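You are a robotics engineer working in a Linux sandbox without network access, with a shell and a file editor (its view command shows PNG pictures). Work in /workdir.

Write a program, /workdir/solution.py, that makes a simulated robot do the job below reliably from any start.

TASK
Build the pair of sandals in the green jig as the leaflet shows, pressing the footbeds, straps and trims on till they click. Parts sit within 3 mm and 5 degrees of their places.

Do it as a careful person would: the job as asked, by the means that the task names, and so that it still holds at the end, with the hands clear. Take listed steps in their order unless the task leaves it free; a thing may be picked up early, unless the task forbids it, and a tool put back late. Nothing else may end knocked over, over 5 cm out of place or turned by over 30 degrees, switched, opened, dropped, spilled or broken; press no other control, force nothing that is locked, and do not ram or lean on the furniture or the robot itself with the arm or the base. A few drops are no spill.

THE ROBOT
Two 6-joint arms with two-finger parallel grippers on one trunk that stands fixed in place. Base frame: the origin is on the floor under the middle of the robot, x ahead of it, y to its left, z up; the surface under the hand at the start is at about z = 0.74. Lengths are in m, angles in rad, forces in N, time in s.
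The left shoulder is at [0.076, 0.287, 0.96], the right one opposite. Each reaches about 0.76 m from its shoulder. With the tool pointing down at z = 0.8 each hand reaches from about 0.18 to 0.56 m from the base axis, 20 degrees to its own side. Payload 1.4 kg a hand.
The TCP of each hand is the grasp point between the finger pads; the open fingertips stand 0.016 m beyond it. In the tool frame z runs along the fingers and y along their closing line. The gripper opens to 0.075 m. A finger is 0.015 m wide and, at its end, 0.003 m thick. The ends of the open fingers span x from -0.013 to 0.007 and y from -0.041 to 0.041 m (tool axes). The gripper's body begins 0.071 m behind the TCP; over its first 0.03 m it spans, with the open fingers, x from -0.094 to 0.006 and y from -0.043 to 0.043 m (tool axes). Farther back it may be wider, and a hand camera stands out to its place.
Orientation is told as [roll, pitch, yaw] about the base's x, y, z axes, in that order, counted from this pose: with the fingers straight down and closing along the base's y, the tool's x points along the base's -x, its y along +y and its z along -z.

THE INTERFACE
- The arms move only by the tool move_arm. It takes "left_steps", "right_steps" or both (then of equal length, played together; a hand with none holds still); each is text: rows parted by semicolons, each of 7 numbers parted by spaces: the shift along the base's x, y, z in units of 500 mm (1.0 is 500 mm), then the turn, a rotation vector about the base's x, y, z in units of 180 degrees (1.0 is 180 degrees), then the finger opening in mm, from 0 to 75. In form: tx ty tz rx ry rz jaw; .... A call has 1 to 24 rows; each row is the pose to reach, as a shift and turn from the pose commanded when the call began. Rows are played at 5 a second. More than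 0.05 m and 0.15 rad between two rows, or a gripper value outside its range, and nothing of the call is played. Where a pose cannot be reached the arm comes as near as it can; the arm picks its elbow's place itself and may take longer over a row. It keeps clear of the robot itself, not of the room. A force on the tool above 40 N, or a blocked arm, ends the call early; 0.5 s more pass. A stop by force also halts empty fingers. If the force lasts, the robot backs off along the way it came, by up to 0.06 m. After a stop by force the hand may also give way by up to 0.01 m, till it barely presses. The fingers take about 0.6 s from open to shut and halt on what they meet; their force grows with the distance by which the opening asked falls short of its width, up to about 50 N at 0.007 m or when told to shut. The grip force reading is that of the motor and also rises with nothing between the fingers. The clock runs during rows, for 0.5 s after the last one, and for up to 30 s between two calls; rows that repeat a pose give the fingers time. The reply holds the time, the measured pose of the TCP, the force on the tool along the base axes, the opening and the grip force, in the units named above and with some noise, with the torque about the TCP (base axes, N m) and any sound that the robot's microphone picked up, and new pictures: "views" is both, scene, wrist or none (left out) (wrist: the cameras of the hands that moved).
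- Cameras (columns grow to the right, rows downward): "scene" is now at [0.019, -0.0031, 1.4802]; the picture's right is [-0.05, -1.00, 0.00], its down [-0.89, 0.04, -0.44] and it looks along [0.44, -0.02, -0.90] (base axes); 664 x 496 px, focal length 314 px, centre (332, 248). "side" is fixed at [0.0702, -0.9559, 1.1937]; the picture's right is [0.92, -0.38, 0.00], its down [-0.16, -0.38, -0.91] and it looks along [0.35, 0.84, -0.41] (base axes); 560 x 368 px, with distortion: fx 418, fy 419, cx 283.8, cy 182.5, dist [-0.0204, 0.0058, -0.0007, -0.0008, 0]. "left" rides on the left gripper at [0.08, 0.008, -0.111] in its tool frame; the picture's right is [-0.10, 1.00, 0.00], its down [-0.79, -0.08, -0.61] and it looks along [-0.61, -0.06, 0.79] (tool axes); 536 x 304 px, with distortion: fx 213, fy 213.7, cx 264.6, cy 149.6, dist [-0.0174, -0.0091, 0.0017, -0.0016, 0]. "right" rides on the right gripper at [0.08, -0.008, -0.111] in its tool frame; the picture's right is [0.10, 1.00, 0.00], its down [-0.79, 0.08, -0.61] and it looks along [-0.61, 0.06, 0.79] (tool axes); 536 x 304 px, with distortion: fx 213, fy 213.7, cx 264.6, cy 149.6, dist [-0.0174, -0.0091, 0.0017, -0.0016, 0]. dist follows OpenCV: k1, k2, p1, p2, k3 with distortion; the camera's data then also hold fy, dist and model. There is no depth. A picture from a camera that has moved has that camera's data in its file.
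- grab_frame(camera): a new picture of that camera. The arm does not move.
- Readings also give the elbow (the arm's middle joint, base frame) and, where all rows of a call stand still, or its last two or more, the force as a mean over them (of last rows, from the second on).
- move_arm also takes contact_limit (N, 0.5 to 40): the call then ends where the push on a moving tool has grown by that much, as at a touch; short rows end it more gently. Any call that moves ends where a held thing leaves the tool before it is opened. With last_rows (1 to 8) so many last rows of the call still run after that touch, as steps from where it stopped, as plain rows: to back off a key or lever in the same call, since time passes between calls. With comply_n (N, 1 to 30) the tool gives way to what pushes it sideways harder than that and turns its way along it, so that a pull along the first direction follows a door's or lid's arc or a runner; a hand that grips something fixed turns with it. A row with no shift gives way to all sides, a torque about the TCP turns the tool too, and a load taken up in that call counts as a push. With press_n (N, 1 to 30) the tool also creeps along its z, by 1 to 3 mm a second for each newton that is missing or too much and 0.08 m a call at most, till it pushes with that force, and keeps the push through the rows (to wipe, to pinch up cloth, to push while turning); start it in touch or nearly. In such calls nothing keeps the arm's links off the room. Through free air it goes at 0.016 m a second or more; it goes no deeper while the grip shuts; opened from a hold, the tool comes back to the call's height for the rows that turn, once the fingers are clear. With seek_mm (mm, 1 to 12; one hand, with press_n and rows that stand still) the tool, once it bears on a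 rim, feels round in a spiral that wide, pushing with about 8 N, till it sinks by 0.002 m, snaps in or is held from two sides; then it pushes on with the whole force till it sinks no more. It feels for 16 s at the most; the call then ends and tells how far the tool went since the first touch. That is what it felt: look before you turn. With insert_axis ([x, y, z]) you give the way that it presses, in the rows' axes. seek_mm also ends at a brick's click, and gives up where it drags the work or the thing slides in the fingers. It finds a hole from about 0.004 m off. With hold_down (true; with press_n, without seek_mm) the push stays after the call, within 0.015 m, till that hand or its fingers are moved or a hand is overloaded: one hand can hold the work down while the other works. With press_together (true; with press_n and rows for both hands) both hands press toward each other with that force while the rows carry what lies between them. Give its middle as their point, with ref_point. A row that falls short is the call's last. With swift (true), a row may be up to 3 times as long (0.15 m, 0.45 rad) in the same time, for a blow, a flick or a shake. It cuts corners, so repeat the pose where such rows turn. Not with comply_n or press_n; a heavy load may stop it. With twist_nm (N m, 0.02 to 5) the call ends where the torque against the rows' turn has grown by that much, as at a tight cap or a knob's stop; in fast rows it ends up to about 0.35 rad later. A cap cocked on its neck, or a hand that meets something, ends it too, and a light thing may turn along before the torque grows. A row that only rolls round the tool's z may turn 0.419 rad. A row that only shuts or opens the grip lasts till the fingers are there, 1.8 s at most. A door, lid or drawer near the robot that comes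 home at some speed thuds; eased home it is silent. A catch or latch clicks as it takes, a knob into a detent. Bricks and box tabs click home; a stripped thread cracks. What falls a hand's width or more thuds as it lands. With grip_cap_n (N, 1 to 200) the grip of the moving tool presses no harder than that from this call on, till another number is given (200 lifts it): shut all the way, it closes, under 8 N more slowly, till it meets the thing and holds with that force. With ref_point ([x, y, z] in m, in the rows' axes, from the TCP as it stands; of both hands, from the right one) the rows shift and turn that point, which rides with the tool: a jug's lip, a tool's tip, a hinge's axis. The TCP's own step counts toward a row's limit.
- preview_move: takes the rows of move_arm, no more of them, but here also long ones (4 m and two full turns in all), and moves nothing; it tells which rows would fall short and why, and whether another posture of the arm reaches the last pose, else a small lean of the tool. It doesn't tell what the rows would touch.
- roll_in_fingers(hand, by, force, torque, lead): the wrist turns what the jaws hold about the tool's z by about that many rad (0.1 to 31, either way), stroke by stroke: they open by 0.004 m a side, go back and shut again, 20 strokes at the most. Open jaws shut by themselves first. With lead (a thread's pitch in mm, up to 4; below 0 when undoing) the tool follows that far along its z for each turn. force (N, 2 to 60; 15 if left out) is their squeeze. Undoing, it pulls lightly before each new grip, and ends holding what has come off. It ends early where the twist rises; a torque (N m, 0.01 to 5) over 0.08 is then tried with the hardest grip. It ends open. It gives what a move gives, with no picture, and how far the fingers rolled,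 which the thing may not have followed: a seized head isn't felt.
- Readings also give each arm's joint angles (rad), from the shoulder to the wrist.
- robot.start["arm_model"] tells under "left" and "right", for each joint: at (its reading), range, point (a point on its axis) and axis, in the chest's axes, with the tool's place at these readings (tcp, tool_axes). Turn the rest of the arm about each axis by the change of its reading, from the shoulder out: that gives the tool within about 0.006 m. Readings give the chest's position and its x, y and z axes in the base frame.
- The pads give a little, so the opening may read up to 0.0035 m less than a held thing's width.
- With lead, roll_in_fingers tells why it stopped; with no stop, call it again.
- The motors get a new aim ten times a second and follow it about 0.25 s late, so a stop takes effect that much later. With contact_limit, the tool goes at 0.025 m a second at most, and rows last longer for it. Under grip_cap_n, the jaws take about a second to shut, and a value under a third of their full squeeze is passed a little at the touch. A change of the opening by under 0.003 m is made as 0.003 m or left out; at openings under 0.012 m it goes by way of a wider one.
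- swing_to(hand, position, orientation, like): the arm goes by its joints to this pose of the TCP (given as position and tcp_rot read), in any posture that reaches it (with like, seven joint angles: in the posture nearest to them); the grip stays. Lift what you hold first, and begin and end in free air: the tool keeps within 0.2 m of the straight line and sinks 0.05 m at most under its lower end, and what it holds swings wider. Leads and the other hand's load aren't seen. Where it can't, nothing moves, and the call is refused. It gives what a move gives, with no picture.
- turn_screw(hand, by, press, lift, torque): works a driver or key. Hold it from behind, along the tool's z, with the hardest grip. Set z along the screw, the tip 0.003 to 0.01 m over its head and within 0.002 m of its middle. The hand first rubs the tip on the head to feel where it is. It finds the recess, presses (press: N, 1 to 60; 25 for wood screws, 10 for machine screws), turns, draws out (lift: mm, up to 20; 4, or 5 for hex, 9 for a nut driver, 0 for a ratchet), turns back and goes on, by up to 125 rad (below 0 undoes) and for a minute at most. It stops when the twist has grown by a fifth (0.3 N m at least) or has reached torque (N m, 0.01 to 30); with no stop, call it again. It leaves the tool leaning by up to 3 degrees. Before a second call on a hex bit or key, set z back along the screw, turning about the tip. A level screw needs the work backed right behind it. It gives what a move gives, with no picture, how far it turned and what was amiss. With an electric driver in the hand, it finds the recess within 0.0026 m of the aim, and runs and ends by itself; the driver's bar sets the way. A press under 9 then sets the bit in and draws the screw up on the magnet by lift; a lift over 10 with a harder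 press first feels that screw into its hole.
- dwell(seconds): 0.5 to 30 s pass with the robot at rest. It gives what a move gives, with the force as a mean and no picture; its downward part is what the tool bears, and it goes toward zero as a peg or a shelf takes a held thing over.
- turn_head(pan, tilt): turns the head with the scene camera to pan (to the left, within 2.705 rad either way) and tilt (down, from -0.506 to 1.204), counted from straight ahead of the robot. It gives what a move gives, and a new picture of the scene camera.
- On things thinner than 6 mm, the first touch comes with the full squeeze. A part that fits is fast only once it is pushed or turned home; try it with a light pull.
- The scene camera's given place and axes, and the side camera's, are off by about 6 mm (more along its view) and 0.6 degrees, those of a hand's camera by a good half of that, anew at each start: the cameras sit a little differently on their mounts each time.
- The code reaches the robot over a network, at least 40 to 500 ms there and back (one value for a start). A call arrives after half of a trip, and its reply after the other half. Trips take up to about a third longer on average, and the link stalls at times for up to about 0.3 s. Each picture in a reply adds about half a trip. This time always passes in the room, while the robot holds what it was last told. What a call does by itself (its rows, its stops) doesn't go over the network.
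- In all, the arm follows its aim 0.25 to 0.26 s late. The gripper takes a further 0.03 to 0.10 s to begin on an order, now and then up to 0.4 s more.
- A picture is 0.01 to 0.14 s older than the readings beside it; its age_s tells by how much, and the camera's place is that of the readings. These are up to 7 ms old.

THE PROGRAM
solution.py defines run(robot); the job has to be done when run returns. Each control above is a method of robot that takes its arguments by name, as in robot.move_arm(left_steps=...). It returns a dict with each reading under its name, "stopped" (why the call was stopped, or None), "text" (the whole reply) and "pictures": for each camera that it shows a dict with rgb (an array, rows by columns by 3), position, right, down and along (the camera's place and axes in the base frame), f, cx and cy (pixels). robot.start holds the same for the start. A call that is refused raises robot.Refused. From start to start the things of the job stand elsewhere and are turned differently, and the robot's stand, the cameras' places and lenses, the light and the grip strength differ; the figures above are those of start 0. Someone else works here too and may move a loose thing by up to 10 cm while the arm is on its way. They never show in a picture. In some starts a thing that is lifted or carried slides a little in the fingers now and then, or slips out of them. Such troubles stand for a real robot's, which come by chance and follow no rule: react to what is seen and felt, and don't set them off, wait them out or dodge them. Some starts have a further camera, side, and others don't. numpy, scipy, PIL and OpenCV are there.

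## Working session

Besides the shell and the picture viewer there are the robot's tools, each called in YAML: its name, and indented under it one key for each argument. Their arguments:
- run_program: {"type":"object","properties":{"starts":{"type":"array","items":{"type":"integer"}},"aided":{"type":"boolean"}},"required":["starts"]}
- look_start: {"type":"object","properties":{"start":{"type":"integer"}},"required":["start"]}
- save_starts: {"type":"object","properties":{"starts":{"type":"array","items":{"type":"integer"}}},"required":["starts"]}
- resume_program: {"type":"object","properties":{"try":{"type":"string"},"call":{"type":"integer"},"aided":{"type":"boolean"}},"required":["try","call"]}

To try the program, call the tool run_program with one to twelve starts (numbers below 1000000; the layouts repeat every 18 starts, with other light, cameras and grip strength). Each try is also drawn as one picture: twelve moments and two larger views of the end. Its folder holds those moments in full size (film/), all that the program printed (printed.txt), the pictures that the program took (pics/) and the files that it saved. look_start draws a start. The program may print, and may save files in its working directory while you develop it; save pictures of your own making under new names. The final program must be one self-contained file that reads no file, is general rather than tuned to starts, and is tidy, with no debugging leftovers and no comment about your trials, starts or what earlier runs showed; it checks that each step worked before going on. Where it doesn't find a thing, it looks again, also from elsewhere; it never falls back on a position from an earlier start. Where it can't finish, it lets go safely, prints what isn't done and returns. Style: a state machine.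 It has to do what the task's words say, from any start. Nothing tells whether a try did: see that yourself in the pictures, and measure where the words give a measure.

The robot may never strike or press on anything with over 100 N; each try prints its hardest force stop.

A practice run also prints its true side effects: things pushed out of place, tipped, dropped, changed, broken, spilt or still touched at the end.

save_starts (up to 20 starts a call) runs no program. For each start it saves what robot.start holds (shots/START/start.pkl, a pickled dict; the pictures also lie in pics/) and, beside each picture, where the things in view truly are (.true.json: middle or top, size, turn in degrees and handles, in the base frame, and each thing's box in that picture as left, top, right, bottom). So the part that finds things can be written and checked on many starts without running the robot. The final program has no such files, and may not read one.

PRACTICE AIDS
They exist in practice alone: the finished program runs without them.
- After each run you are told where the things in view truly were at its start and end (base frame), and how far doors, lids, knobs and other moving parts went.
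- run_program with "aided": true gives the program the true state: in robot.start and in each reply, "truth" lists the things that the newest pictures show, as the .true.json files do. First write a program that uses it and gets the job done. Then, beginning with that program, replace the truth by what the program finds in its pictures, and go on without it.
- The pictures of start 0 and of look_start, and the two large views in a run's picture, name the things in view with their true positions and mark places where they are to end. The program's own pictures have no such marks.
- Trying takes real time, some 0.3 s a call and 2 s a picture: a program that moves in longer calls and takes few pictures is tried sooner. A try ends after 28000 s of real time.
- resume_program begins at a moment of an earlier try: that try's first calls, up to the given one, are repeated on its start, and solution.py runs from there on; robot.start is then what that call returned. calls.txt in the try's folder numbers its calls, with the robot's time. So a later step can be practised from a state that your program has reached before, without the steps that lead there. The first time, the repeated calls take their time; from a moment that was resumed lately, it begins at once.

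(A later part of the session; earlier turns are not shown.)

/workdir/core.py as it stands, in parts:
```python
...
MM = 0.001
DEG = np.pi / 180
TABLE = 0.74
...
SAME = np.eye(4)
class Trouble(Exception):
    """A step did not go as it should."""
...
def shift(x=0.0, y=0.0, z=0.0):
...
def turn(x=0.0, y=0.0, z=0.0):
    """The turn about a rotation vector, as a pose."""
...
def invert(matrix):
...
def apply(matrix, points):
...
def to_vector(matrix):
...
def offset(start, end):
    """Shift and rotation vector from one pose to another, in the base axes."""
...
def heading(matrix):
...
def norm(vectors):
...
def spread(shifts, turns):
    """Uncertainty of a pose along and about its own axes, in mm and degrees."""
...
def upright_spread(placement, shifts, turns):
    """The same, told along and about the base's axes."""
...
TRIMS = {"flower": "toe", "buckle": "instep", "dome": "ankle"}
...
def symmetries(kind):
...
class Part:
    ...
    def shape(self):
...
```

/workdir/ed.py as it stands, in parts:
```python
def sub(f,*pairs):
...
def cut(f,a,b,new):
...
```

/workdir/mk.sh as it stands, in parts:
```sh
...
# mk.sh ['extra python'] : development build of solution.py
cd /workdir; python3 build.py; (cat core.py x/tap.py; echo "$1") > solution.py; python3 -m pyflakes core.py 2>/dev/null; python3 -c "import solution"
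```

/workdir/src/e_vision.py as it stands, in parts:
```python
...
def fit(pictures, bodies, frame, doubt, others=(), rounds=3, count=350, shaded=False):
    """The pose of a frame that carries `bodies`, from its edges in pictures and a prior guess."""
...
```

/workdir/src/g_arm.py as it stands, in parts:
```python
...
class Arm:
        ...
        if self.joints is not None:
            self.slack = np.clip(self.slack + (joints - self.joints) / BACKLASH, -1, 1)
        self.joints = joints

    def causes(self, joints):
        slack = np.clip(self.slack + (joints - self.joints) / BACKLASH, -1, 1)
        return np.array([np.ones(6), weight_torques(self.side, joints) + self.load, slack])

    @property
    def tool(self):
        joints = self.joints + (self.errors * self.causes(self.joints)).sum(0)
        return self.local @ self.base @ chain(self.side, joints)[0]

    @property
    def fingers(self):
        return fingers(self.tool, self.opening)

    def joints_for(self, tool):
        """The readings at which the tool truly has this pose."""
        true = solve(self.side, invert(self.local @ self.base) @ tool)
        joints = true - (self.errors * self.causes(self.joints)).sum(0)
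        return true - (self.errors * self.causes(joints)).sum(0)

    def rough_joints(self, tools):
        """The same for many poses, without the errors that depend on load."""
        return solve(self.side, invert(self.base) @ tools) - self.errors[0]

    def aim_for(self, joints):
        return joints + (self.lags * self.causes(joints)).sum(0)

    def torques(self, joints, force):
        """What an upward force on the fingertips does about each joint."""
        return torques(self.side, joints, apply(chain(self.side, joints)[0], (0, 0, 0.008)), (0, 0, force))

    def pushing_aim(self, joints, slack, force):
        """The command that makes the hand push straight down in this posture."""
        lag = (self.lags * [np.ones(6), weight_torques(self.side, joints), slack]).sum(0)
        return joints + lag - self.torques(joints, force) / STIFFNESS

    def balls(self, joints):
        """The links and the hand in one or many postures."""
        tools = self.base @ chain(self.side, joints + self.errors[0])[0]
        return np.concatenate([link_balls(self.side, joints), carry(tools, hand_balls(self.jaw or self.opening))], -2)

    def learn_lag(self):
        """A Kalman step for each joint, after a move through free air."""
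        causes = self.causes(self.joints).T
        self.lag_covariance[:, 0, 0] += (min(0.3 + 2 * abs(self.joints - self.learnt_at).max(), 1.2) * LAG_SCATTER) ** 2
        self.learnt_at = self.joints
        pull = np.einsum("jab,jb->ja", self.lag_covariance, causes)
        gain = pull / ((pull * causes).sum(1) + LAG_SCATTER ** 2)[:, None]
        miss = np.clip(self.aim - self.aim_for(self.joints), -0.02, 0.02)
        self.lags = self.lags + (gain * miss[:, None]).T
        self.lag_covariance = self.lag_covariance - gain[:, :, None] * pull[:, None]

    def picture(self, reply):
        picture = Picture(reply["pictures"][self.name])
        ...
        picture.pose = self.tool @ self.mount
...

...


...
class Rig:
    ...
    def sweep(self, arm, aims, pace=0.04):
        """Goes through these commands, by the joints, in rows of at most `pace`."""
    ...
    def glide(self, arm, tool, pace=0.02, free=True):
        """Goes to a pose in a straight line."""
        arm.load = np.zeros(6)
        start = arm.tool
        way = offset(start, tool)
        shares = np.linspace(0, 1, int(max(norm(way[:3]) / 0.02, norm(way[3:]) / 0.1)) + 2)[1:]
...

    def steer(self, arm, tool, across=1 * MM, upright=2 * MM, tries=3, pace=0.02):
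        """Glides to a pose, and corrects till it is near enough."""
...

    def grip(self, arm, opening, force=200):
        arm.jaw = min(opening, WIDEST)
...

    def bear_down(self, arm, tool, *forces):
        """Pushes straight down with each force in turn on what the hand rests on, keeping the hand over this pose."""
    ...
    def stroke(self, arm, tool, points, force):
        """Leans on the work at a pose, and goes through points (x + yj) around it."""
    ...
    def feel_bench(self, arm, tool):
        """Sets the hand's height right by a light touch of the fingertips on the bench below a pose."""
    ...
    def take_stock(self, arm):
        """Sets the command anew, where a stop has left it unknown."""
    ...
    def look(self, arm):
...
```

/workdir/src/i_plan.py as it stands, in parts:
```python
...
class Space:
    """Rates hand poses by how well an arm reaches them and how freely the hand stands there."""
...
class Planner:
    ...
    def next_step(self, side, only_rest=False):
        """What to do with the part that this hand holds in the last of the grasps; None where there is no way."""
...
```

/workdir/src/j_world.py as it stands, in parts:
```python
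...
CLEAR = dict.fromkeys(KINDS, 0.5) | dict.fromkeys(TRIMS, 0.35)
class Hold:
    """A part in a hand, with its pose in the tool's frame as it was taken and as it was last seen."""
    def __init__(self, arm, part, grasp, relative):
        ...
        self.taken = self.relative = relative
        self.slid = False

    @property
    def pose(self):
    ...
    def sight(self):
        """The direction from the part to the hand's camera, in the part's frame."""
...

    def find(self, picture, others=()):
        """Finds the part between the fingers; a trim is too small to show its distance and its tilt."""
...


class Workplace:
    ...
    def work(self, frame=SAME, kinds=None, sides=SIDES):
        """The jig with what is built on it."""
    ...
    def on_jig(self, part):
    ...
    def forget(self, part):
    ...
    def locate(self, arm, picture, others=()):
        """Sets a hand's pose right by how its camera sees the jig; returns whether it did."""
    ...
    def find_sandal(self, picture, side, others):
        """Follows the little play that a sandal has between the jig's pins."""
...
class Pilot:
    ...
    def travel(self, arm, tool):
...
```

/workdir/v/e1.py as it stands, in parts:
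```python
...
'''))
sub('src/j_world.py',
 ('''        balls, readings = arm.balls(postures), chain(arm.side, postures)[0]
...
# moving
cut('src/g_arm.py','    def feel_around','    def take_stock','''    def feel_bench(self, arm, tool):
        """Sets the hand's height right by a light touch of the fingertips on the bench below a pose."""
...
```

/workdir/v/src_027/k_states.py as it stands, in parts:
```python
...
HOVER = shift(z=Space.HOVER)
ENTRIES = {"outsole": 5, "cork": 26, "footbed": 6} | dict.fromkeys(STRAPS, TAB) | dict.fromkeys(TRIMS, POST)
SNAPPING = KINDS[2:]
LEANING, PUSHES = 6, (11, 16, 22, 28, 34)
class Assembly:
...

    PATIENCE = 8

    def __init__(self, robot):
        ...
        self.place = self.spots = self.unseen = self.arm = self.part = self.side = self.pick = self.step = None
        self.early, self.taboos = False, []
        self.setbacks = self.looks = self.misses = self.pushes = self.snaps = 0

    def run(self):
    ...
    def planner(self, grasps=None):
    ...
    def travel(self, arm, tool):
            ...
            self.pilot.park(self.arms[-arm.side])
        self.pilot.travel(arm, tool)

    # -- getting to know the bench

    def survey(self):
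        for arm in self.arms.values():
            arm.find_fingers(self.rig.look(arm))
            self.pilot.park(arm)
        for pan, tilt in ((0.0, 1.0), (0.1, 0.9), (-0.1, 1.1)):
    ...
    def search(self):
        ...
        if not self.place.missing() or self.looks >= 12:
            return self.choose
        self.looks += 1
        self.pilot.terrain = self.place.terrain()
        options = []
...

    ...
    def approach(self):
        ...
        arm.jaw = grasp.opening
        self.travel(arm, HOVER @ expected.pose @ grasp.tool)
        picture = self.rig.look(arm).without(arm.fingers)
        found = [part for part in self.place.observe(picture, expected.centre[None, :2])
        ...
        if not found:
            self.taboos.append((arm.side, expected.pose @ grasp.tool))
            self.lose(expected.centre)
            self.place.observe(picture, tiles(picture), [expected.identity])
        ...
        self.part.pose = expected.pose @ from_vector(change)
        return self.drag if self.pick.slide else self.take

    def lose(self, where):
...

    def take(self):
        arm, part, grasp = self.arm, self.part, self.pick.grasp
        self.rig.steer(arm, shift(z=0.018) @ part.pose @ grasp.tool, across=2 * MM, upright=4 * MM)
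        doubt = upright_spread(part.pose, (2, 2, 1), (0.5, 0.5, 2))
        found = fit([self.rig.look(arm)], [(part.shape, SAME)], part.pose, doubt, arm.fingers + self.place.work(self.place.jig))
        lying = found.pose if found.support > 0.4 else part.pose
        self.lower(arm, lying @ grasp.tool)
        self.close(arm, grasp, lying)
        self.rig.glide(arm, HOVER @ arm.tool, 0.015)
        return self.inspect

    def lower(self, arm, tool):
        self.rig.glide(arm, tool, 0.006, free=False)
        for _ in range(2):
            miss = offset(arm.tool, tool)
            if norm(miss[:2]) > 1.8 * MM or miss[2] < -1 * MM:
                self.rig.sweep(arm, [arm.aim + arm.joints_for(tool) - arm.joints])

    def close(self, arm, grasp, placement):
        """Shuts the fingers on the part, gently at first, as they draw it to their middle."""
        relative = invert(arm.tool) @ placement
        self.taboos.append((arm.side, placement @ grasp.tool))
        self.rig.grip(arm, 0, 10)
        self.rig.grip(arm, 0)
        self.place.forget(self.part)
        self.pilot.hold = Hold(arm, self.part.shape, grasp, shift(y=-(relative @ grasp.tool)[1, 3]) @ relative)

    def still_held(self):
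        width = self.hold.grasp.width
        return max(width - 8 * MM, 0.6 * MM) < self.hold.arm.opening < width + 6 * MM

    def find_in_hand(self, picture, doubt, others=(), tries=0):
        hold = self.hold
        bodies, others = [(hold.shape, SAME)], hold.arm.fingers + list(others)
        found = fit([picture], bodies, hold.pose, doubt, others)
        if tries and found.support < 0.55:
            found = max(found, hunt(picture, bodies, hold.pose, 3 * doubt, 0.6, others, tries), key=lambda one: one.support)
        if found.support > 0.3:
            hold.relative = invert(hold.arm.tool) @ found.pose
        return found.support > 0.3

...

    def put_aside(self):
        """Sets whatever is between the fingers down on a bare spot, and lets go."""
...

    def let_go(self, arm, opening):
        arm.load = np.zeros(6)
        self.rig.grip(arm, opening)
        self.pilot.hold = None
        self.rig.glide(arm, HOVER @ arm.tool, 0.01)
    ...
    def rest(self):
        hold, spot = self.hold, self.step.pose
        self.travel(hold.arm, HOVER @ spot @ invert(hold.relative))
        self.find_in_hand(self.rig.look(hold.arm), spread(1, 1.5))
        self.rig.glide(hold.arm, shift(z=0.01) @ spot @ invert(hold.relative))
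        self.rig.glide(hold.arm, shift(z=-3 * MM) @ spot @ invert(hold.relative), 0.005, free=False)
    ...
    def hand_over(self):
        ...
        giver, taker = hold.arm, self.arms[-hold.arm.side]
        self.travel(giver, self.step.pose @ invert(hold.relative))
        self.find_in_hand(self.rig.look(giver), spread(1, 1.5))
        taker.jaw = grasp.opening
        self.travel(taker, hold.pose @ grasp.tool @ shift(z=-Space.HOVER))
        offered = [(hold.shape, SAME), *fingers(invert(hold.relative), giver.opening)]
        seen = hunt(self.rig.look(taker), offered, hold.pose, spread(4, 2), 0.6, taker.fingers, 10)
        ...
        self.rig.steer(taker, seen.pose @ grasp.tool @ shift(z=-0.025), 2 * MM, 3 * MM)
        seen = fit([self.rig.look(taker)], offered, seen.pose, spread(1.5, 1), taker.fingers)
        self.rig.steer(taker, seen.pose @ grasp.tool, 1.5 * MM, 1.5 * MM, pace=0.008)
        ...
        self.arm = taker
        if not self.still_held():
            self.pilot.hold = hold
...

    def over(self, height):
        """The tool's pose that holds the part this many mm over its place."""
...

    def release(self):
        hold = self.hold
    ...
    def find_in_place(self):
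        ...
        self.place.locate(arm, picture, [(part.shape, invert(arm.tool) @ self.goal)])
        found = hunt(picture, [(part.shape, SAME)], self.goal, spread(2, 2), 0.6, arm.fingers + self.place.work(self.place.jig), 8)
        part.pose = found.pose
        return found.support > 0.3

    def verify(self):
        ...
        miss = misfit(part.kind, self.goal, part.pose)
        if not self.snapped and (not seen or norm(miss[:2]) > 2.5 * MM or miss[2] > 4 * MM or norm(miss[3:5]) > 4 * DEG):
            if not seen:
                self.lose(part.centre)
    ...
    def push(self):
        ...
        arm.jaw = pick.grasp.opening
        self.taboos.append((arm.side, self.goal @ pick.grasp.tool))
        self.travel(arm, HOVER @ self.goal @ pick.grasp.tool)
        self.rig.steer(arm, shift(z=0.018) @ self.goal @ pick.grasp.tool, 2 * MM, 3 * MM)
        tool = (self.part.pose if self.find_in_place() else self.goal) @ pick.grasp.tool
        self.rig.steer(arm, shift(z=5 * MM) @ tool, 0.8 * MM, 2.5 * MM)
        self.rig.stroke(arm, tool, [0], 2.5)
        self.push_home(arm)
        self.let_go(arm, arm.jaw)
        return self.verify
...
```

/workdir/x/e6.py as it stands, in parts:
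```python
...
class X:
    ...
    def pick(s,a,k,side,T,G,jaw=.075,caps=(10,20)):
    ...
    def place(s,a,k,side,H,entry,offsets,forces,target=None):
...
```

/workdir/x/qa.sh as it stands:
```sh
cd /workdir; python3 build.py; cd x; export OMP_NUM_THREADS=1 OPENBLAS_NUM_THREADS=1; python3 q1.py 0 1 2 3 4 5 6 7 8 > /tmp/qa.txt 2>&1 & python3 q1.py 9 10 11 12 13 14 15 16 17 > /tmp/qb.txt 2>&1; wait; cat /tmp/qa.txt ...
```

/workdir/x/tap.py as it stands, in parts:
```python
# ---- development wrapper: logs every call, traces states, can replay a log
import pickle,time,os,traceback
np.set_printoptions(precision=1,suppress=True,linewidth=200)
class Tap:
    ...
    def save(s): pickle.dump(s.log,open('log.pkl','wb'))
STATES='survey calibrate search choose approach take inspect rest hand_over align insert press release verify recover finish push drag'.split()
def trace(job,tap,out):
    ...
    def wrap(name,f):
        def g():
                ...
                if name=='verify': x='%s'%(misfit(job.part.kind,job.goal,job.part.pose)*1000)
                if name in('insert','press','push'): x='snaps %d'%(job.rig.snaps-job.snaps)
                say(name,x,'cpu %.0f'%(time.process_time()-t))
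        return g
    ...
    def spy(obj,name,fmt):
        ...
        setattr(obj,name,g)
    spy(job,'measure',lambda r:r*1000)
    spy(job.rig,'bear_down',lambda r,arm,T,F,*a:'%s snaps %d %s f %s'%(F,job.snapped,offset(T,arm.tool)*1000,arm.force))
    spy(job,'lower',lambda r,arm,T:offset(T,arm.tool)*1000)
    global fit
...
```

```bash
cd /workdir
cat > v/e2.py <<'E'
import sys; sys.path.insert(0,'/workdir')
from ed import *
K='src/k_states.py'
sub(K,('PATIENCE = 8','PATIENCE = 12'),
 ('''        self.early, self.taboos = False, []
        self.setbacks = self.looks = self.misses = self.pushes = self.snaps = 0
''','''        self.early, self.taboos, self.aim = False, [], np.zeros(2)
        self.setbacks = self.looks = self.pushes = self.snaps = 0
'''),
 ('''        self.pilot.travel(arm, tool)

''','''        self.pilot.travel(arm, tool)

    def venture(self, arm, tool, way=None):
        """Travels to near a pose; should the step fail there, the next plan prefers another pose."""
        self.taboos.append((arm.side, tool))
        self.travel(arm, HOVER @ tool if way is None else way)

'''),
 ('''        self.travel(arm, HOVER @ expected.pose @ grasp.tool)
''','''        self.venture(arm, expected.pose @ grasp.tool)
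'''),
 ('''            self.taboos.append((arm.side, expected.pose @ grasp.tool))
''',''),
 ('''DEG:
            return self.choose
''','''DEG:
            self.taboos.pop()
            return self.choose
'''),
 ('''return self.drag if self.pick.slide else self.take
''','''small = self.part.kind in TRIMS and not self.place.on_jig(self.part)
        return self.drag if self.pick.slide else self.take_trim if small else self.take
'''))
cut(K,'    def take(self):','    def put_aside(self):','''    def take(self):
        arm, part, grasp = self.arm, self.part, self.pick.grasp
        self.rig.steer(arm, shift(z=0.018) @ part.pose @ grasp.tool, across=2 * MM, upright=4 * MM)
        lying = self.find_lying(part.pose, (2, 2, 1), (0.5, 0.5, 2))
        self.rig.glide(arm, lying @ grasp.tool, 0.006, free=False)
        self.rig.nudge(arm, lying @ grasp.tool)
        self.close(arm, grasp, lying)
        return self.lift

    def take_trim(self):
        """A trim's distance from the camera is only known while it lies on the bench, which is felt first."""
        arm, part, grasp = self.arm, self.part, self.pick.grasp
        self.rig.steer(arm, shift(z=0.014) @ part.pose @ grasp.tool, across=2 * MM, upright=4 * MM)
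        lying = self.find_lying(part.pose, (3, 3, 0.1), (0.1, 0.1, 3))
        self.rig.feel_bench(arm, lying @ grasp.tool)
        lying = self.find_lying(lying, (4, 4, 0.1), (0.1, 0.1, 3))
        self.rig.glide(arm, shift(z=5 * MM) @ lying @ grasp.tool, free=False)
        self.rig.glide(arm, lying @ grasp.tool, 0.003, free=False)
        self.rig.nudge(arm, lying @ grasp.tool)
        self.close(arm, grasp, lying)
        squared = part.kind == "buckle" and not grasp.fitting_cost
        yaw = heading(arm.tool @ invert(grasp.tool) if squared else lying)
        lying = self.find_lying(shift(*self.hold.pose[:2, 3], TABLE) @ turn(z=yaw), (1.5, 1.5, 0.1), (0.1, 0.1, 0.5 if squared else 2))
        self.hold.taken = self.hold.relative = invert(arm.tool) @ lying
        return self.lift

    def find_lying(self, placement, shifts, turns):
        """The part's pose, as the hand sees it from close by."""
        found = fit([self.rig.look(self.arm)], [(self.part.shape, SAME)], placement, upright_spread(placement, shifts, turns),
                    self.arm.fingers + self.place.work(self.place.jig), shaded=True)
        return found.pose if found.support > CLEAR[self.part.kind] else placement

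    def close(self, arm, grasp, placement):
        """Shuts the fingers on the part, gently at first, as they draw it to their middle."""
        relative = invert(arm.tool) @ placement
        self.rig.grip(arm, 0, 10)
        self.rig.grip(arm, 0)
        self.place.forget(self.part)
        self.pilot.hold = Hold(arm, self.part, grasp, shift(y=-(relative @ grasp.tool)[1, 3]) @ relative)

    def lift(self):
        self.rig.glide(self.hold.arm, HOVER @ self.hold.arm.tool, 0.015)
        return self.inspect

    def inspect(self):
        """Finds how the part sits in the fingers, and plans the way on from there."""
        hold = self.hold
        if not hold.firm or not hold.find(self.rig.look(hold.arm)):
            self.put_aside()
            raise Trouble(f"the {hold.kind} is not held as it should be")
        self.step = self.planner().next_step(hold.arm.side, self.early or hold.spent)
        if self.step is None:
            self.put_aside()
            raise Trouble(f"there is no way to go on with the {hold.kind}")
        self.pushes, self.snaps = 0, self.rig.snaps
        return {"fit": self.bring, "rest": self.rest, "pass": self.hand_over}[self.step.action]

''')
sub(K,('''        self.travel(hold.arm, HOVER @ spot @ invert(hold.relative))
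        self.find_in_hand(self.rig.look(hold.arm), spread(1, 1.5))
''','''        self.venture(hold.arm, spot @ invert(hold.relative))
        hold.find(self.rig.look(hold.arm))
'''),
('''        self.travel(giver, self.step.pose @ invert(hold.relative))
        self.find_in_hand(self.rig.look(giver), spread(1, 1.5))
        taker.jaw = grasp.opening
        self.travel(taker, hold.pose @ grasp.tool @ shift(z=-Space.HOVER))
''','''        self.venture(giver, self.step.pose @ invert(hold.relative), 0)
        hold.find(self.rig.look(giver))
        taker.jaw = grasp.opening
        self.venture(taker, hold.pose @ grasp.tool @ shift(z=-Space.HOVER), 0)
'''),
('''spread(1.5, 1), taker.fingers)''','''spread(1.5, 1), taker.fingers, shaded=True)'''),
('if not self.still_held():','if not self.hold.firm:'),
('''    def venture(self, arm, tool, way=None):
        """Travels to near a pose; should the step fail there, the next plan prefers another pose."""
        self.taboos.append((arm.side, tool))
        self.travel(arm, HOVER @ tool if way is None else way)
''','''    def venture(self, arm, tool, height=Space.HOVER):
        """Travels to above a pose; should the step fail there, the next plan prefers another pose."""
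        self.taboos.append((arm.side, tool))
        self.travel(arm, shift(z=height) @ tool)
'''),
('''        arm.load = np.zeros(6)
        self.rig.grip(arm, opening)
''','''        self.rig.grip(arm, opening)
'''))
cut(K,'    def over(self, height):','    def release(self):','''    @property
    def target(self):
        """The part's place, turned as the plan has it."""
        return min(self.goal @ symmetries(self.part.kind), key=lambda place: abs(place - self.step.pose)[:3, :3].sum())

    def over(self, height):
        """The tool's pose that holds the part this many mm over the point aimed at."""
        return self.target @ shift(*self.aim, height * MM) @ invert(self.hold.relative)

    def measure(self):
        """Finds hand, sandal and held part in one picture; returns how the part stands to its place."""
        hold = self.hold
        picture = self.rig.look(hold.arm)
        self.place.locate(hold.arm, picture, [(hold.shape, hold.relative)])
        if self.place.built[self.side]:
            self.place.find_sandal(picture, self.side, [hold.body, *hold.arm.fingers])
        hold.find(picture, self.place.work(self.place.jig))
        return invert(self.target) @ hold.pose

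    def bring(self):
        arm, entry = self.hold.arm, ENTRIES[self.part.kind]
        self.aim = self.hold.best_aim()
        self.venture(arm, self.over(0), (entry + 35) * MM)
        self.rig.steer(arm, self.over(entry + 14), 3 * MM, 4 * MM)
        self.measure()
        return self.align

    def align(self):
        hold, entry = self.hold, ENTRIES[self.part.kind]
        self.rig.steer(hold.arm, self.over(entry + 7), 1.5 * MM, 2.5 * MM)
        self.measure()
        if hold.spent or not hold.firm:
            self.rig.glide(hold.arm, self.over(entry + 35))
            raise Trouble(f"the {hold.kind} does not go into its place in this grasp")
        self.rig.steer(hold.arm, self.over(entry + 3), 0.8 * MM, 2 * MM)
        return self.insert

    def insert(self):
        """Lets the part straight down; where it stands on a rim, a light push may still slip it in."""
        hold, entry = self.hold, ENTRIES[self.part.kind]
        self.rig.glide(hold.arm, self.over(entry - 6), 0.002, free=False)
        if (invert(self.target) @ hold.pose)[2, 3] > (entry - 4) * MM:
            self.rig.bear_down(hold.arm, self.over(0), 4)
        if not self.entered():
            return self.withdraw
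        if hold.kind in SNAPPING:
            return self.press
        self.rig.glide(hold.arm, self.over(-4), 0.004, free=False)
        return self.release

    def entered(self):
        """Whether the held part has gone in, with all of its underside."""
        if self.snapped:
            return True
        standing, points = self.measure(), self.hold.shape.points
        highest = apply(standing, points[points[:, 2] < 0.5 * MM])[:, 2].max()
        return norm(standing[:2, 3]) < 5 * MM and highest < min(0.75 * ENTRIES[self.part.kind], 23) * MM

    def withdraw(self):
        hold = self.hold
        hold.misses.append((invert(self.target) @ hold.pose)[:2, 3])
        self.rig.glide(hold.arm, self.over(ENTRIES[hold.kind] + 10), 0.005, free=False)
        self.aim = hold.best_aim()
        return self.align

    def push_home(self, arm, tool):
        """Pushes in short strokes, harder each time, till the part snaps in, the hand slips or the arm can do no more."""
        try:
            self.rig.bear_down(arm, tool, LEANING)
            start = arm.tool
            for force in PUSHES:
                if not self.snapped and norm(offset(start, arm.tool)[:3]) < 6 * MM:
                    self.rig.bear_down(arm, tool, force, LEANING)
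            self.rig.bear_down(arm, tool, 2)
        except Trouble:
            self.rig.take_stock(arm)

    def press(self):
        self.push_home(self.hold.arm, self.over(0))
        return self.release if self.entered() else self.withdraw

''')
sub(K,('''spread(2, 2), 0.6, arm.fingers + self.place.work(self.place.jig), 8)
        part.pose = found.pose
        return found.support > 0.3
''','''spread(2, 2), 0.7,
                     arm.fingers + self.place.work(self.place.jig), 8, shaded=True)
        part.pose = found.pose
        return found.support > CLEAR[part.kind]
'''),
('''        if not self.snapped and (not seen or norm(miss[:2]) > 2.5 * MM or miss[2] > 4 * MM or norm(miss[3:5]) > 4 * DEG):
''','''        beside = norm(miss[:2]) > (5 if part.kind == "cork" else 2.5) * MM
        if not self.snapped and (not seen or beside or miss[2] > 4 * MM or norm(miss[3:5]) > 4 * DEG):
'''),
('''        self.taboos.append((arm.side, self.goal @ pick.grasp.tool))
        self.travel(arm, HOVER @ self.goal @ pick.grasp.tool)
''','''        self.venture(arm, self.goal @ pick.grasp.tool)
'''),
('''        self.rig.stroke(arm, tool, [0], 2.5)
        self.push_home(arm)
''','''        self.rig.glide(arm, shift(z=-5 * MM) @ tool, 0.003, free=False)
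        self.push_home(arm, tool)
'''))
sub('src/j_world.py',('''        self.slid = False

''','''        self.slid, self.misses = False, []

'''),
('''    def find(self, picture, others=()):''','''    @property
    def spent(self):
        """Whether the part had better be set down and taken anew."""
        return len(self.misses) >= 6 or self.slid and self.kind in TRIMS

    def best_aim(self):
        """Where the part most likely goes in, given where it has not; its distance from the camera is least sure."""
        points = np.moveaxis(np.mgrid[-24:25, -24:25], 0, -1) * 0.25 * MM
        unsure = self.sight[:2] * (2.5 if self.kind in TRIMS else 1.6) * MM
        doubt = (0.8 * MM) ** 2 * np.eye(2) + np.outer(unsure, unsure)
        chance = np.exp(-(points @ np.linalg.inv(doubt) * points).sum(-1) / 2)
        for miss in self.misses:
            chance *= 1 - 0.85 * np.exp(-(norm(points - miss) / (1.3 * MM)) ** 4)
        return points.reshape(-1, 2)[ndimage.gaussian_filter(chance, 3).argmax()]

    def find(self, picture, others=()):'''))
sub('src/g_arm.py',('''    def grip(self, arm, opening, force=200):''','''    def nudge(self, arm, tool):
        """Corrects a hand that may be touching the bench, where it is beside a pose or too high."""
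        for _ in range(2):
            miss = offset(arm.tool, tool)
            if norm(miss[:2]) > 1.8 * MM or miss[2] < -1 * MM:
                self.sweep(arm, [arm.aim + arm.joints_for(tool) - arm.joints])

    def grip(self, arm, opening, force=200):'''))
sub('x/tap.py',("push drag'","push drag take_trim lift bring withdraw'"),
("spy(job,'measure',lambda r:r*1000)","spy(job,'measure',lambda r:'%s aim %s'%(to_vector(r)*1000,job.aim*1000))"),
("spy(job,'lower',lambda r,arm,T:offset(T,arm.tool)*1000)","spy(job.rig,'nudge',lambda r,arm,T:offset(T,arm.tool)*1000)\n    spy(job.rig,'feel_bench',lambda r,arm,T:'%.1f'%(arm.local[2,3]*1000))"),
("if name in('insert','press','push'): x='snaps %d'%(job.rig.snaps-job.snaps)","if name in('insert','press','push'): x='snaps %d'%(job.rig.snaps-job.snaps)\n                if name=='choose': x+=' rss %d'%(resource.getrusage(0).ru_maxrss/1024)"),
("import pickle,time,os,traceback","import pickle,time,os,traceback,resource"))
E
python3 v/e2.py && ./mk.sh && cat x/qa.sh x/q1.py | head -60
```

```text
cd /workdir; python3 build.py; cd x; export OMP_NUM_THREADS=1 OPENBLAS_NUM_THREADS=1; python3 q1.py 0 1 2 3 4 5 6 7 8 > /tmp/qa.txt 2>&1 & python3 q1.py 9 10 11 12 13 14 15 16 17 > /tmp/qb.txt 2>&1; wait; cat /tmp/qa.txt /tmp/qb.txt
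from lay import *
import sys
class FakeBench: pass
def world(s):
    st=start(s);P=Picture(st['pictures']['scene']);f=fit([P],[(p.shape,p.pose) for p in layout(s)],I4,reframe(P.pose)@spread((6,6,10),.6),count=900);P.pose=invert(f.pose)@P.pose;J=find_jig(P);B=FakeBench()
    if J is None: J=max((fit([P],[(JIG,I4)],shift(x,y,.748),spread((3,3,.01),(.01,.01,1))) for x in(.35,.4,.45,.5,.55) for y in(-.08,-.03,.02,.07)),key=lambda f:f.support*f.length).pose
    G=Terrain.grid();x,y=G[...,0]-J[0,3],G[...,1]-J[1,3]
    B.ground=(TABLE+np.where(abs(y)<.21,np.clip((x-.17)/np.tan(15*DEG),0,.26),0)).astype(np.float32)
    B.inner=((x>-.25)&(abs(y)<.62)&(x<.35)&(G[...,0]>.2)).astype(np.uint8)
    arms={sd:Arm(sd,st) for sd in SIDES}
    return J,B,arms,layout(s)
tilt=lambda T:np.degrees(np.arccos(np.clip(-T[2,2],-1,1)))
def plan_all(s,hook=None):
    J,B,arms,parts=world(s);placed=[(JIG,J)];out=[]
    done=[(JIG,J)]+[(shape_of(k,sd),J@shift(y=sd*.0581)@seat(k)) for k in KINDS[:6] for sd in SIDES]
    def planner(p,sp,side,held=None): return Planner(sp,B,p,J@shift(y=side*.0581)@seat(p.kind),grasps_of(p.kind,p.side)+([held._replace(cost=np.inf)] if held else []))
    def stage():
        for p in [p for p in parts if p.kind in TRIMS]:
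            side=1 if p.centre[1]>J[1,3] else -1
            if np.isfinite(Space(arms,Terrain(B.ground,done)).takings(p.pose,grasps_of(*p.identity)).min()): continue
            rest=[q.body for q in parts if q is not p];sp=Space(arms,Terrain(B.ground,done+rest))
            k=planner(p,sp,side).early_pick(Space(arms,Terrain(B.ground,placed+rest)))
            if k:
                st=planner(p,sp,side,k.grasp).next_step(k.arm.side,True)
                out.append('STAGE inf %s %s->%s %s%d'%(p.kind,(p.pose[:2,3]*1000).round(),(st.pose[:2,3]*1000).round(),k.arm.name[0],tilt(p.pose@k.grasp.tool)));p.pose=st.pose
    for kind in KINDS:
        free=[1,-1]
        if kind in KINDS[:6]: stage()
        for p in sorted([p for p in parts if p.kind==kind],key=lambda p:-abs(p.centre[1])):
            side=p.side if kind in SOLE_HEIGHTS else (1 if p.centre[1]>J[1,3] else -1) if len(free)==2 else free[0]
            free.remove(side);parts.remove(p);goal=J@shift(y=side*.0581)@seat(kind)
            sp=Space(arms,Terrain(B.ground,placed+[(q.shape,q.pose) for q in parts]));t=time.time()
            pl=planner(p,sp,side);txt='';total=None
            for hop in range(4):
                k=pl.best_pick();T=p.pose;c=(sp.takings(T,pl.grasps)+[pl.values[h] for h in SIDES]).min();total=total or c
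                if not k:
                    txt+='FAIL%s'%(T[:2,3]*1000).round()
                    if kind in SOLE_HEIGHTS:
                        k=pl.best_drag();sl=k and shift(k.slide.real,k.slide.imag)
                        if k: txt+='drag%s t%d '%((sl[:2,3]*1000).round(),tilt(T@k.grasp.tool));p.pose=sl@T;continue
                    break
                h,g=k.arm.side,k.grasp;txt+='%s%d'%('LR'[h<0],tilt(T@g.tool))
                while True:
                    st=planner(p,sp,side,g).next_step(h);txt+=' %s%d'%(st.action[0],tilt(st.pose@g.tool))
                    if st.action!='pass': break
                    h,g=-h,st.grasp;txt+='/%d'%tilt(st.pose@g.tool)
                if st.action=='fit': break
                p.pose=st.pose;txt+=' '
            out.append('%s:%s(%.0f)'%(kind[:2],txt,total));placed.append((p.shape,goal))
        for side in free: placed.append((shape_of(kind,side),J@shift(y=side*.0581)@seat(kind)))
    return J,out
if __name__=='__main__':
    import re
    for s in map(int,sys.argv[1:]):
        t=time.time();J,out=plan_all(s)
        print(s,(J[:2,3]*1000).round(),'%.0fs'%(time.time()-t),' | '.join(x for x in out if 'inf' in x or int(re.search(r'\((\d+)\)',x)[1])>(12 if x[:2] in('to','in','an') else 5)),flush=True)
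```

run_program:
  starts: [3,7,11,12]
  aided: true

```text
start 3: the program ran to its end; ended at 2522 s after 1566 calls; force stops 1, the hardest at 40 N; side effects: none; picture: runs/030_start3/film.png
truly, at the start (base frame, m): left outsole middle [0.447, 0.193, 0.757], turned -79.0 degrees; left cork platform middle [0.468, -0.3, 0.75], turned -90.0 degrees; right outsole middle [0.457, -0.181, 0.757], turned -88.0 degrees; right cork platform middle [0.52, 0.337, 0.75], turned -86.0 degrees; left footbed middle [0.567, 0.485, 0.745], turned -76.0 degrees; toe strap middle [0.269, 0.359, 0.752], turned -57.0 degrees; leather flower middle [0.353, 0.355, 0.745], turned 125.0 degrees; instep strap middle [0.295, 0.244, 0.769], turned -90.0 degrees; dress buckle middle [0.251, 0.257, 0.744], turned 88.0 degrees; ankle strap middle [0.262, 0.515, 0.751], turned -52.0 degrees; dome stud middle [0.278, 0.043, 0.746], turned -61.0 degrees; right footbed middle [0.567, -0.418, 0.745], turned -97.0 degrees; toe strap middle [0.269, -0.173, 0.752], turned -64.0 degrees; leather flower middle [0.313, -0.363, 0.745], turned 131.0 degrees; instep strap middle [0.375, -0.522, 0.753], turned 178.0 degrees; dress buckle middle [0.267, 0.148, 0.744], turned -23.0 degrees
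truly, at the end (base frame, m): left outsole middle [0.449, 0.078, 0.765], turned -90.0 degrees; left cork platform middle [0.45, 0.079, 0.767], turned -90.0 degrees; right outsole middle [0.449, -0.038, 0.765], turned -90.0 degrees; right cork platform middle [0.45, -0.038, 0.767], turned -90.0 degrees; left footbed middle [0.449, 0.078, 0.783], turned -90.0 degrees; toe strap middle [0.521, 0.078, 0.801], turned -90.0 degrees; leather flower middle [0.521, 0.078, 0.823], turned 151.0 degrees; instep strap middle [0.475, 0.077, 0.809], turned -90.0 degrees; dress buckle middle [0.475, 0.078, 0.838], turned -90.0 degrees; ankle strap middle [0.398, 0.077, 0.818], turned -90.0 degrees; dome stud middle [0.347, 0.189, 0.746], turned 163.0 degrees; right footbed middle [0.449, -0.038, 0.783], turned -89.0 degrees; toe strap middle [0.521, -0.036, 0.801], turned -89.0 degrees; leather flower middle [0.521, -0.036, 0.823], turned 90.0 degrees; instep strap middle [0.475, -0.037, 0.809], turned -89.0 degrees; dress buckle middle [0.475, -0.037, 0.838], turned -90.0 degrees
Setback: the left arm was stopped: stopped in row 2 (left hand): the force on the tool passed its limit at 40 N (the readings are from after the stop); the commanded pose is now the measured one
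Setback: the buckle does not go into its place in this grasp
Setback: the dome does not go into its place in this grasp
Setback: there is no way to go on with the dome
Setback: there is no way to go on with the dome
Setback: there is no way to go on with the dome
Setback: there is no way to go on with the dome
Setback: there is no way to go on with the dome
Setback: the dome does not go into its place in this grasp
Setback: the dome does not go into its place in this grasp
Setback: the dome does not go into its place in this grasp
Setback: there is no way to go on with the dome
Setback: there is no way to go on with the dome
Setback: the dome does not go into its place in this grasp
Setback: there is no way to go on with the dome
Setback: the dome does not go into its place in this grasp
Setback: there is no way to go on with the dome
Setback: the dome does not go into its place in this grasp
Setback: there is no way to go on with the dome
Setback: there is no way to go on with the dome
Setback: the dome does not go into its place in this grasp
Setback: there is no way to go on with the dome
Not built in: left dome

start 7: the program ran to its end; ended at 1568 s after 1047 calls; force stops 0; side effects: none; picture: runs/030_start7/film.png
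truly, at the start (base frame, m): left outsole middle [0.565, 0.1, 0.757], turned -95.0 degrees; left cork platform middle [0.526, -0.41, 0.75], turned -88.0 degrees; right outsole middle [0.584, -0.279, 0.757], turned -96.0 degrees; right cork platform middle [0.545, 0.216, 0.75], turned -91.0 degrees; left footbed middle [0.598, 0.367, 0.745], turned -88.0 degrees; toe strap middle [0.43, 0.421, 0.752], turned 94.0 degrees; leather flower middle [0.386, 0.065, 0.745], turned 106.0 degrees; instep strap middle [0.292, 0.25, 0.753], turned 100.0 degrees; dress buckle middle [0.312, 0.026, 0.744], turned -58.0 degrees; ankle strap middle [0.39, 0.334, 0.751], turned 78.0 degrees; dome stud middle [0.353, 0.21, 0.746], turned 8.0 degrees; right footbed middle [0.518, -0.515, 0.745], turned -90.0 degrees; toe strap middle [0.348, -0.537, 0.752], turned -15.0 degrees; leather flower middle [0.386, -0.328, 0.745], turned -154.0 degrees; instep strap middle [0.343, -0.626, 0.753], turned 166.0 degrees; dress buckle middle [0.318, -0.166, 0.744], turned 176.0 degrees
truly, at the end (base frame, m): left outsole middle [0.499, -0.023, 0.765], turned -90.0 degrees; left cork platform middle [0.499, -0.022, 0.767], turned -90.0 degrees; right outsole middle [0.499, -0.137, 0.765], turned -90.0 degrees; right cork platform middle [0.499, -0.138, 0.767], turned -90.0 degrees; left footbed middle [0.499, -0.023, 0.783], turned -89.0 degrees; toe strap middle [0.571, -0.022, 0.801], turned -90.0 degrees; leather flower middle [0.571, -0.022, 0.823], turned 150.0 degrees; instep strap middle [0.525, -0.023, 0.809], turned -90.0 degrees; dress buckle middle [0.525, -0.023, 0.838], turned -91.0 degrees; ankle strap middle [0.447, -0.023, 0.818], turned 90.0 degrees; dome stud middle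 [0.447, -0.024, 0.858], turned -156.0 degrees; right footbed middle [0.499, -0.137, 0.783], turned -91.0 degrees; toe strap middle [0.57, -0.138, 0.801], turned 89.0 degrees; leather flower middle [0.57, -0.138, 0.823], turned -151.0 degrees; instep strap middle [0.525, -0.138, 0.809], turned -91.0 degrees; dress buckle middle [0.525, -0.137, 0.838], turned 89.0 degrees
Setback: the cork does not go into its place in this grasp
Setback: the instep is not where it was seen
Setback: the instep is not where it was seen
Setback: the flower is not where it was seen
Setback: the flower is not where it was seen
Setback: the dome is not where it was seen
Setback: the dome does not go into its place in this grasp
Setback: the dome does not go into its place in this grasp
Setback: the dome does not go into its place in this grasp
Setback: there is no way to go on with the dome
Setback: there is no way to go on with the dome
Setback: there is no way to go on with the dome
Setback: the dome does not go into its place in this grasp
Setback: there is no way to go on with the dome
Setback: the dome is not where it was seen
Both sandals are built.

start 11: the program ran to its end; ended at 3253 s after 1894 calls; force stops 0; side effects: none; picture: runs/030_start11/film.png
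truly, at the start (base frame, m): left outsole middle [0.568, 0.175, 0.757], turned -90.0 degrees; left cork platform middle [0.55, -0.335, 0.75], turned -93.0 degrees; right outsole middle [0.551, -0.216, 0.757], turned -89.0 degrees; right cork platform middle [0.607, 0.286, 0.75], turned 93.0 degrees; left footbed middle [0.627, 0.485, 0.745], turned -155.0 degrees; toe strap middle [0.36, 0.439, 0.752], turned 168.0 degrees; leather flower middle [0.401, 0.08, 0.745], turned -70.0 degrees; instep strap middle [0.347, 0.219, 0.753], turned -87.0 degrees; dress buckle middle [0.41, 0.184, 0.744], turned -143.0 degrees; ankle strap middle [0.461, 0.419, 0.751], turned -57.0 degrees; dome stud middle [0.341, -0.144, 0.746], turned 134.0 degrees; right footbed middle [0.614, -0.498, 0.745], turned -94.0 degrees; toe strap middle [0.393, -0.24, 0.752], turned -87.0 degrees; leather flower middle [0.35, -0.046, 0.745], turned 105.0 degrees; instep strap middle [0.371, -0.365, 0.753], turned 18.0 degrees; dress buckle middle [0.343, 0.007, 0.744], turned 8.0 degrees
truly, at the end (base frame, m): left outsole middle [0.549, 0.028, 0.765], turned -90.0 degrees; left cork platform middle [0.549, 0.029, 0.767], turned -90.0 degrees; right outsole middle [0.549, -0.088, 0.765], turned -90.0 degrees; right cork platform middle [0.549, -0.088, 0.767], turned -90.0 degrees; left footbed middle [0.549, 0.028, 0.783], turned -90.0 degrees; toe strap middle [0.62, 0.028, 0.801], turned 90.0 degrees; leather flower middle [0.62, 0.028, 0.823], turned -90.0 degrees; instep strap middle [0.575, 0.027, 0.809], turned -90.0 degrees; dress buckle middle [0.575, 0.028, 0.838], turned -90.0 degrees; ankle strap middle [0.497, 0.029, 0.818], turned 90.0 degrees; dome stud middle [0.497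, -0.087, 0.858], turned -132.0 degrees; right footbed middle [0.549, -0.088, 0.783], turned -90.0 degrees; toe strap middle [0.62, -0.088, 0.801], turned -90.0 degrees; leather flower middle [0.62, -0.088, 0.823], turned 89.0 degrees; instep strap middle [0.575, -0.087, 0.809], turned 90.0 degrees; dress buckle middle [0.575, -0.088, 0.838], turned 90.0 degrees
Setback: the cork does not go into its place in this grasp
Setback: the left arm fell short of its aim
Setback: the buckle does not go into its place in this grasp
Setback: the buckle does not go into its place in this grasp
Setback: the dome is not where it was seen
Setback: the buckle does not go into its place in this grasp
Setback: the buckle does not go into its place in this grasp
Setback: the dome does not go into its place in this grasp
Setback: the dome is not where it was seen
Setback: the dome does not go into its place in this grasp
Setback: the dome does not go into its place in this grasp
Setback: the right arm fell short of its aim
Setback: there is no way to go on with the dome
Setback: the right arm fell short of its aim
Setback: the right arm fell short of its aim
Setback: the dome does not go into its place in this grasp
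Setback: the dome does not go into its place in this grasp
Setback: there is no way to go on with the dome
Setback: there is no way to go on with the dome
Setback: the dome is not held as it should be
Setback: the dome does not go into its place in this grasp
Setback: the right arm fell short of its aim
Setback: the right arm fell short of its aim
Setback: the dome does not go into its place in this grasp
Setback: there is no way to go on with the dome
Both sandals are built.

start 12: the program ran to its end; ended at 1162 s after 745 calls; force stops 1, the hardest at 40 N; side effects: none; picture: runs/030_start12/film.png
truly, at the start (base frame, m): left outsole middle [0.37, 0.137, 0.757], turned -89.0 degrees; left cork platform middle [0.417, -0.353, 0.75], turned 97.0 degrees; right outsole middle [0.403, -0.229, 0.757], turned -88.0 degrees; right cork platform middle [0.453, 0.288, 0.75], turned 99.0 degrees; left footbed middle [0.419, 0.495, 0.745], turned 20.0 degrees; toe strap middle [0.267, 0.251, 0.752], turned 130.0 degrees; leather flower middle [0.179, 0.279, 0.745], turned 157.0 degrees; instep strap middle [0.198, 0.161, 0.753], turned 175.0 degrees; dress buckle middle [0.193, -0.149, 0.744], turned -30.0 degrees; ankle strap middle [0.232, 0.439, 0.751], turned 74.0 degrees; dome stud middle [0.245, 0.354, 0.746], turned -133.0 degrees; right footbed middle [0.357, -0.517, 0.745], turned 108.0 degrees; toe strap middle [0.213, -0.27, 0.752], turned 22.0 degrees; leather flower middle [0.208, -0.343, 0.745], turned -177.0 degrees; instep strap middle [0.182, -0.447, 0.753], turned 91.0 degrees; dress buckle middle [0.18, 0.012, 0.744], turned 141.0 degrees
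truly, at the end (base frame, m): left outsole middle [0.349, 0.028, 0.765], turned -90.0 degrees; left cork platform middle [0.348, 0.028, 0.767], turned -89.0 degrees; right outsole middle [0.349, -0.087, 0.765], turned -90.0 degrees; right cork platform middle [0.349, -0.087, 0.767], turned -90.0 degrees; left footbed middle [0.349, 0.028, 0.783], turned -90.0 degrees; toe strap middle [0.42, 0.028, 0.801], turned 91.0 degrees; leather flower middle [0.179, 0.279, 0.745], turned 157.0 degrees; instep strap middle [0.375, 0.028, 0.809], turned 90.0 degrees; dress buckle middle [0.375, -0.086, 0.838], turned 90.0 degrees; ankle strap middle [0.297, 0.027, 0.818], turned -90.0 degrees; dome stud middle [0.297, 0.027, 0.858], turned -11.0 degrees; right footbed middle [0.349, -0.087, 0.783], turned -90.0 degrees; toe strap middle [0.42, -0.086, 0.801], turned -89.0 degrees; leather flower middle [0.42, -0.086, 0.823], turned 151.0 degrees; instep strap middle [0.375, -0.087, 0.809], turned -90.0 degrees; dress buckle middle [0.18, 0.012, 0.744], turned 141.0 degrees
Setback: the right arm was stopped: stopped in row 4 (right hand): the held thing left the tool; the commanded pose is now the measured one
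Setback: the instep is not held as it should be
Setback: the left arm was stopped: stopped in row 3 (left hand): the force on the tool passed its limit at 40 N (the readings are from after the stop); the commanded pose is now the measured one
Setback: no flower is found within reach
Setback: no flower is found within reach
Setback: no flower is found within reach
Setback: no flower is found within reach
Setback: no flower is found within reach
Setback: no flower is found within reach
Setback: no flower is found within reach
Setback: no flower is found within reach
Setback: no flower is found within reach
Setback: no flower is found within reach
Setback: no flower is found within reach
Setback: no flower is found within reach
Setback: no flower is found within reach
Not built in: left flower, left buckle, right dome
```

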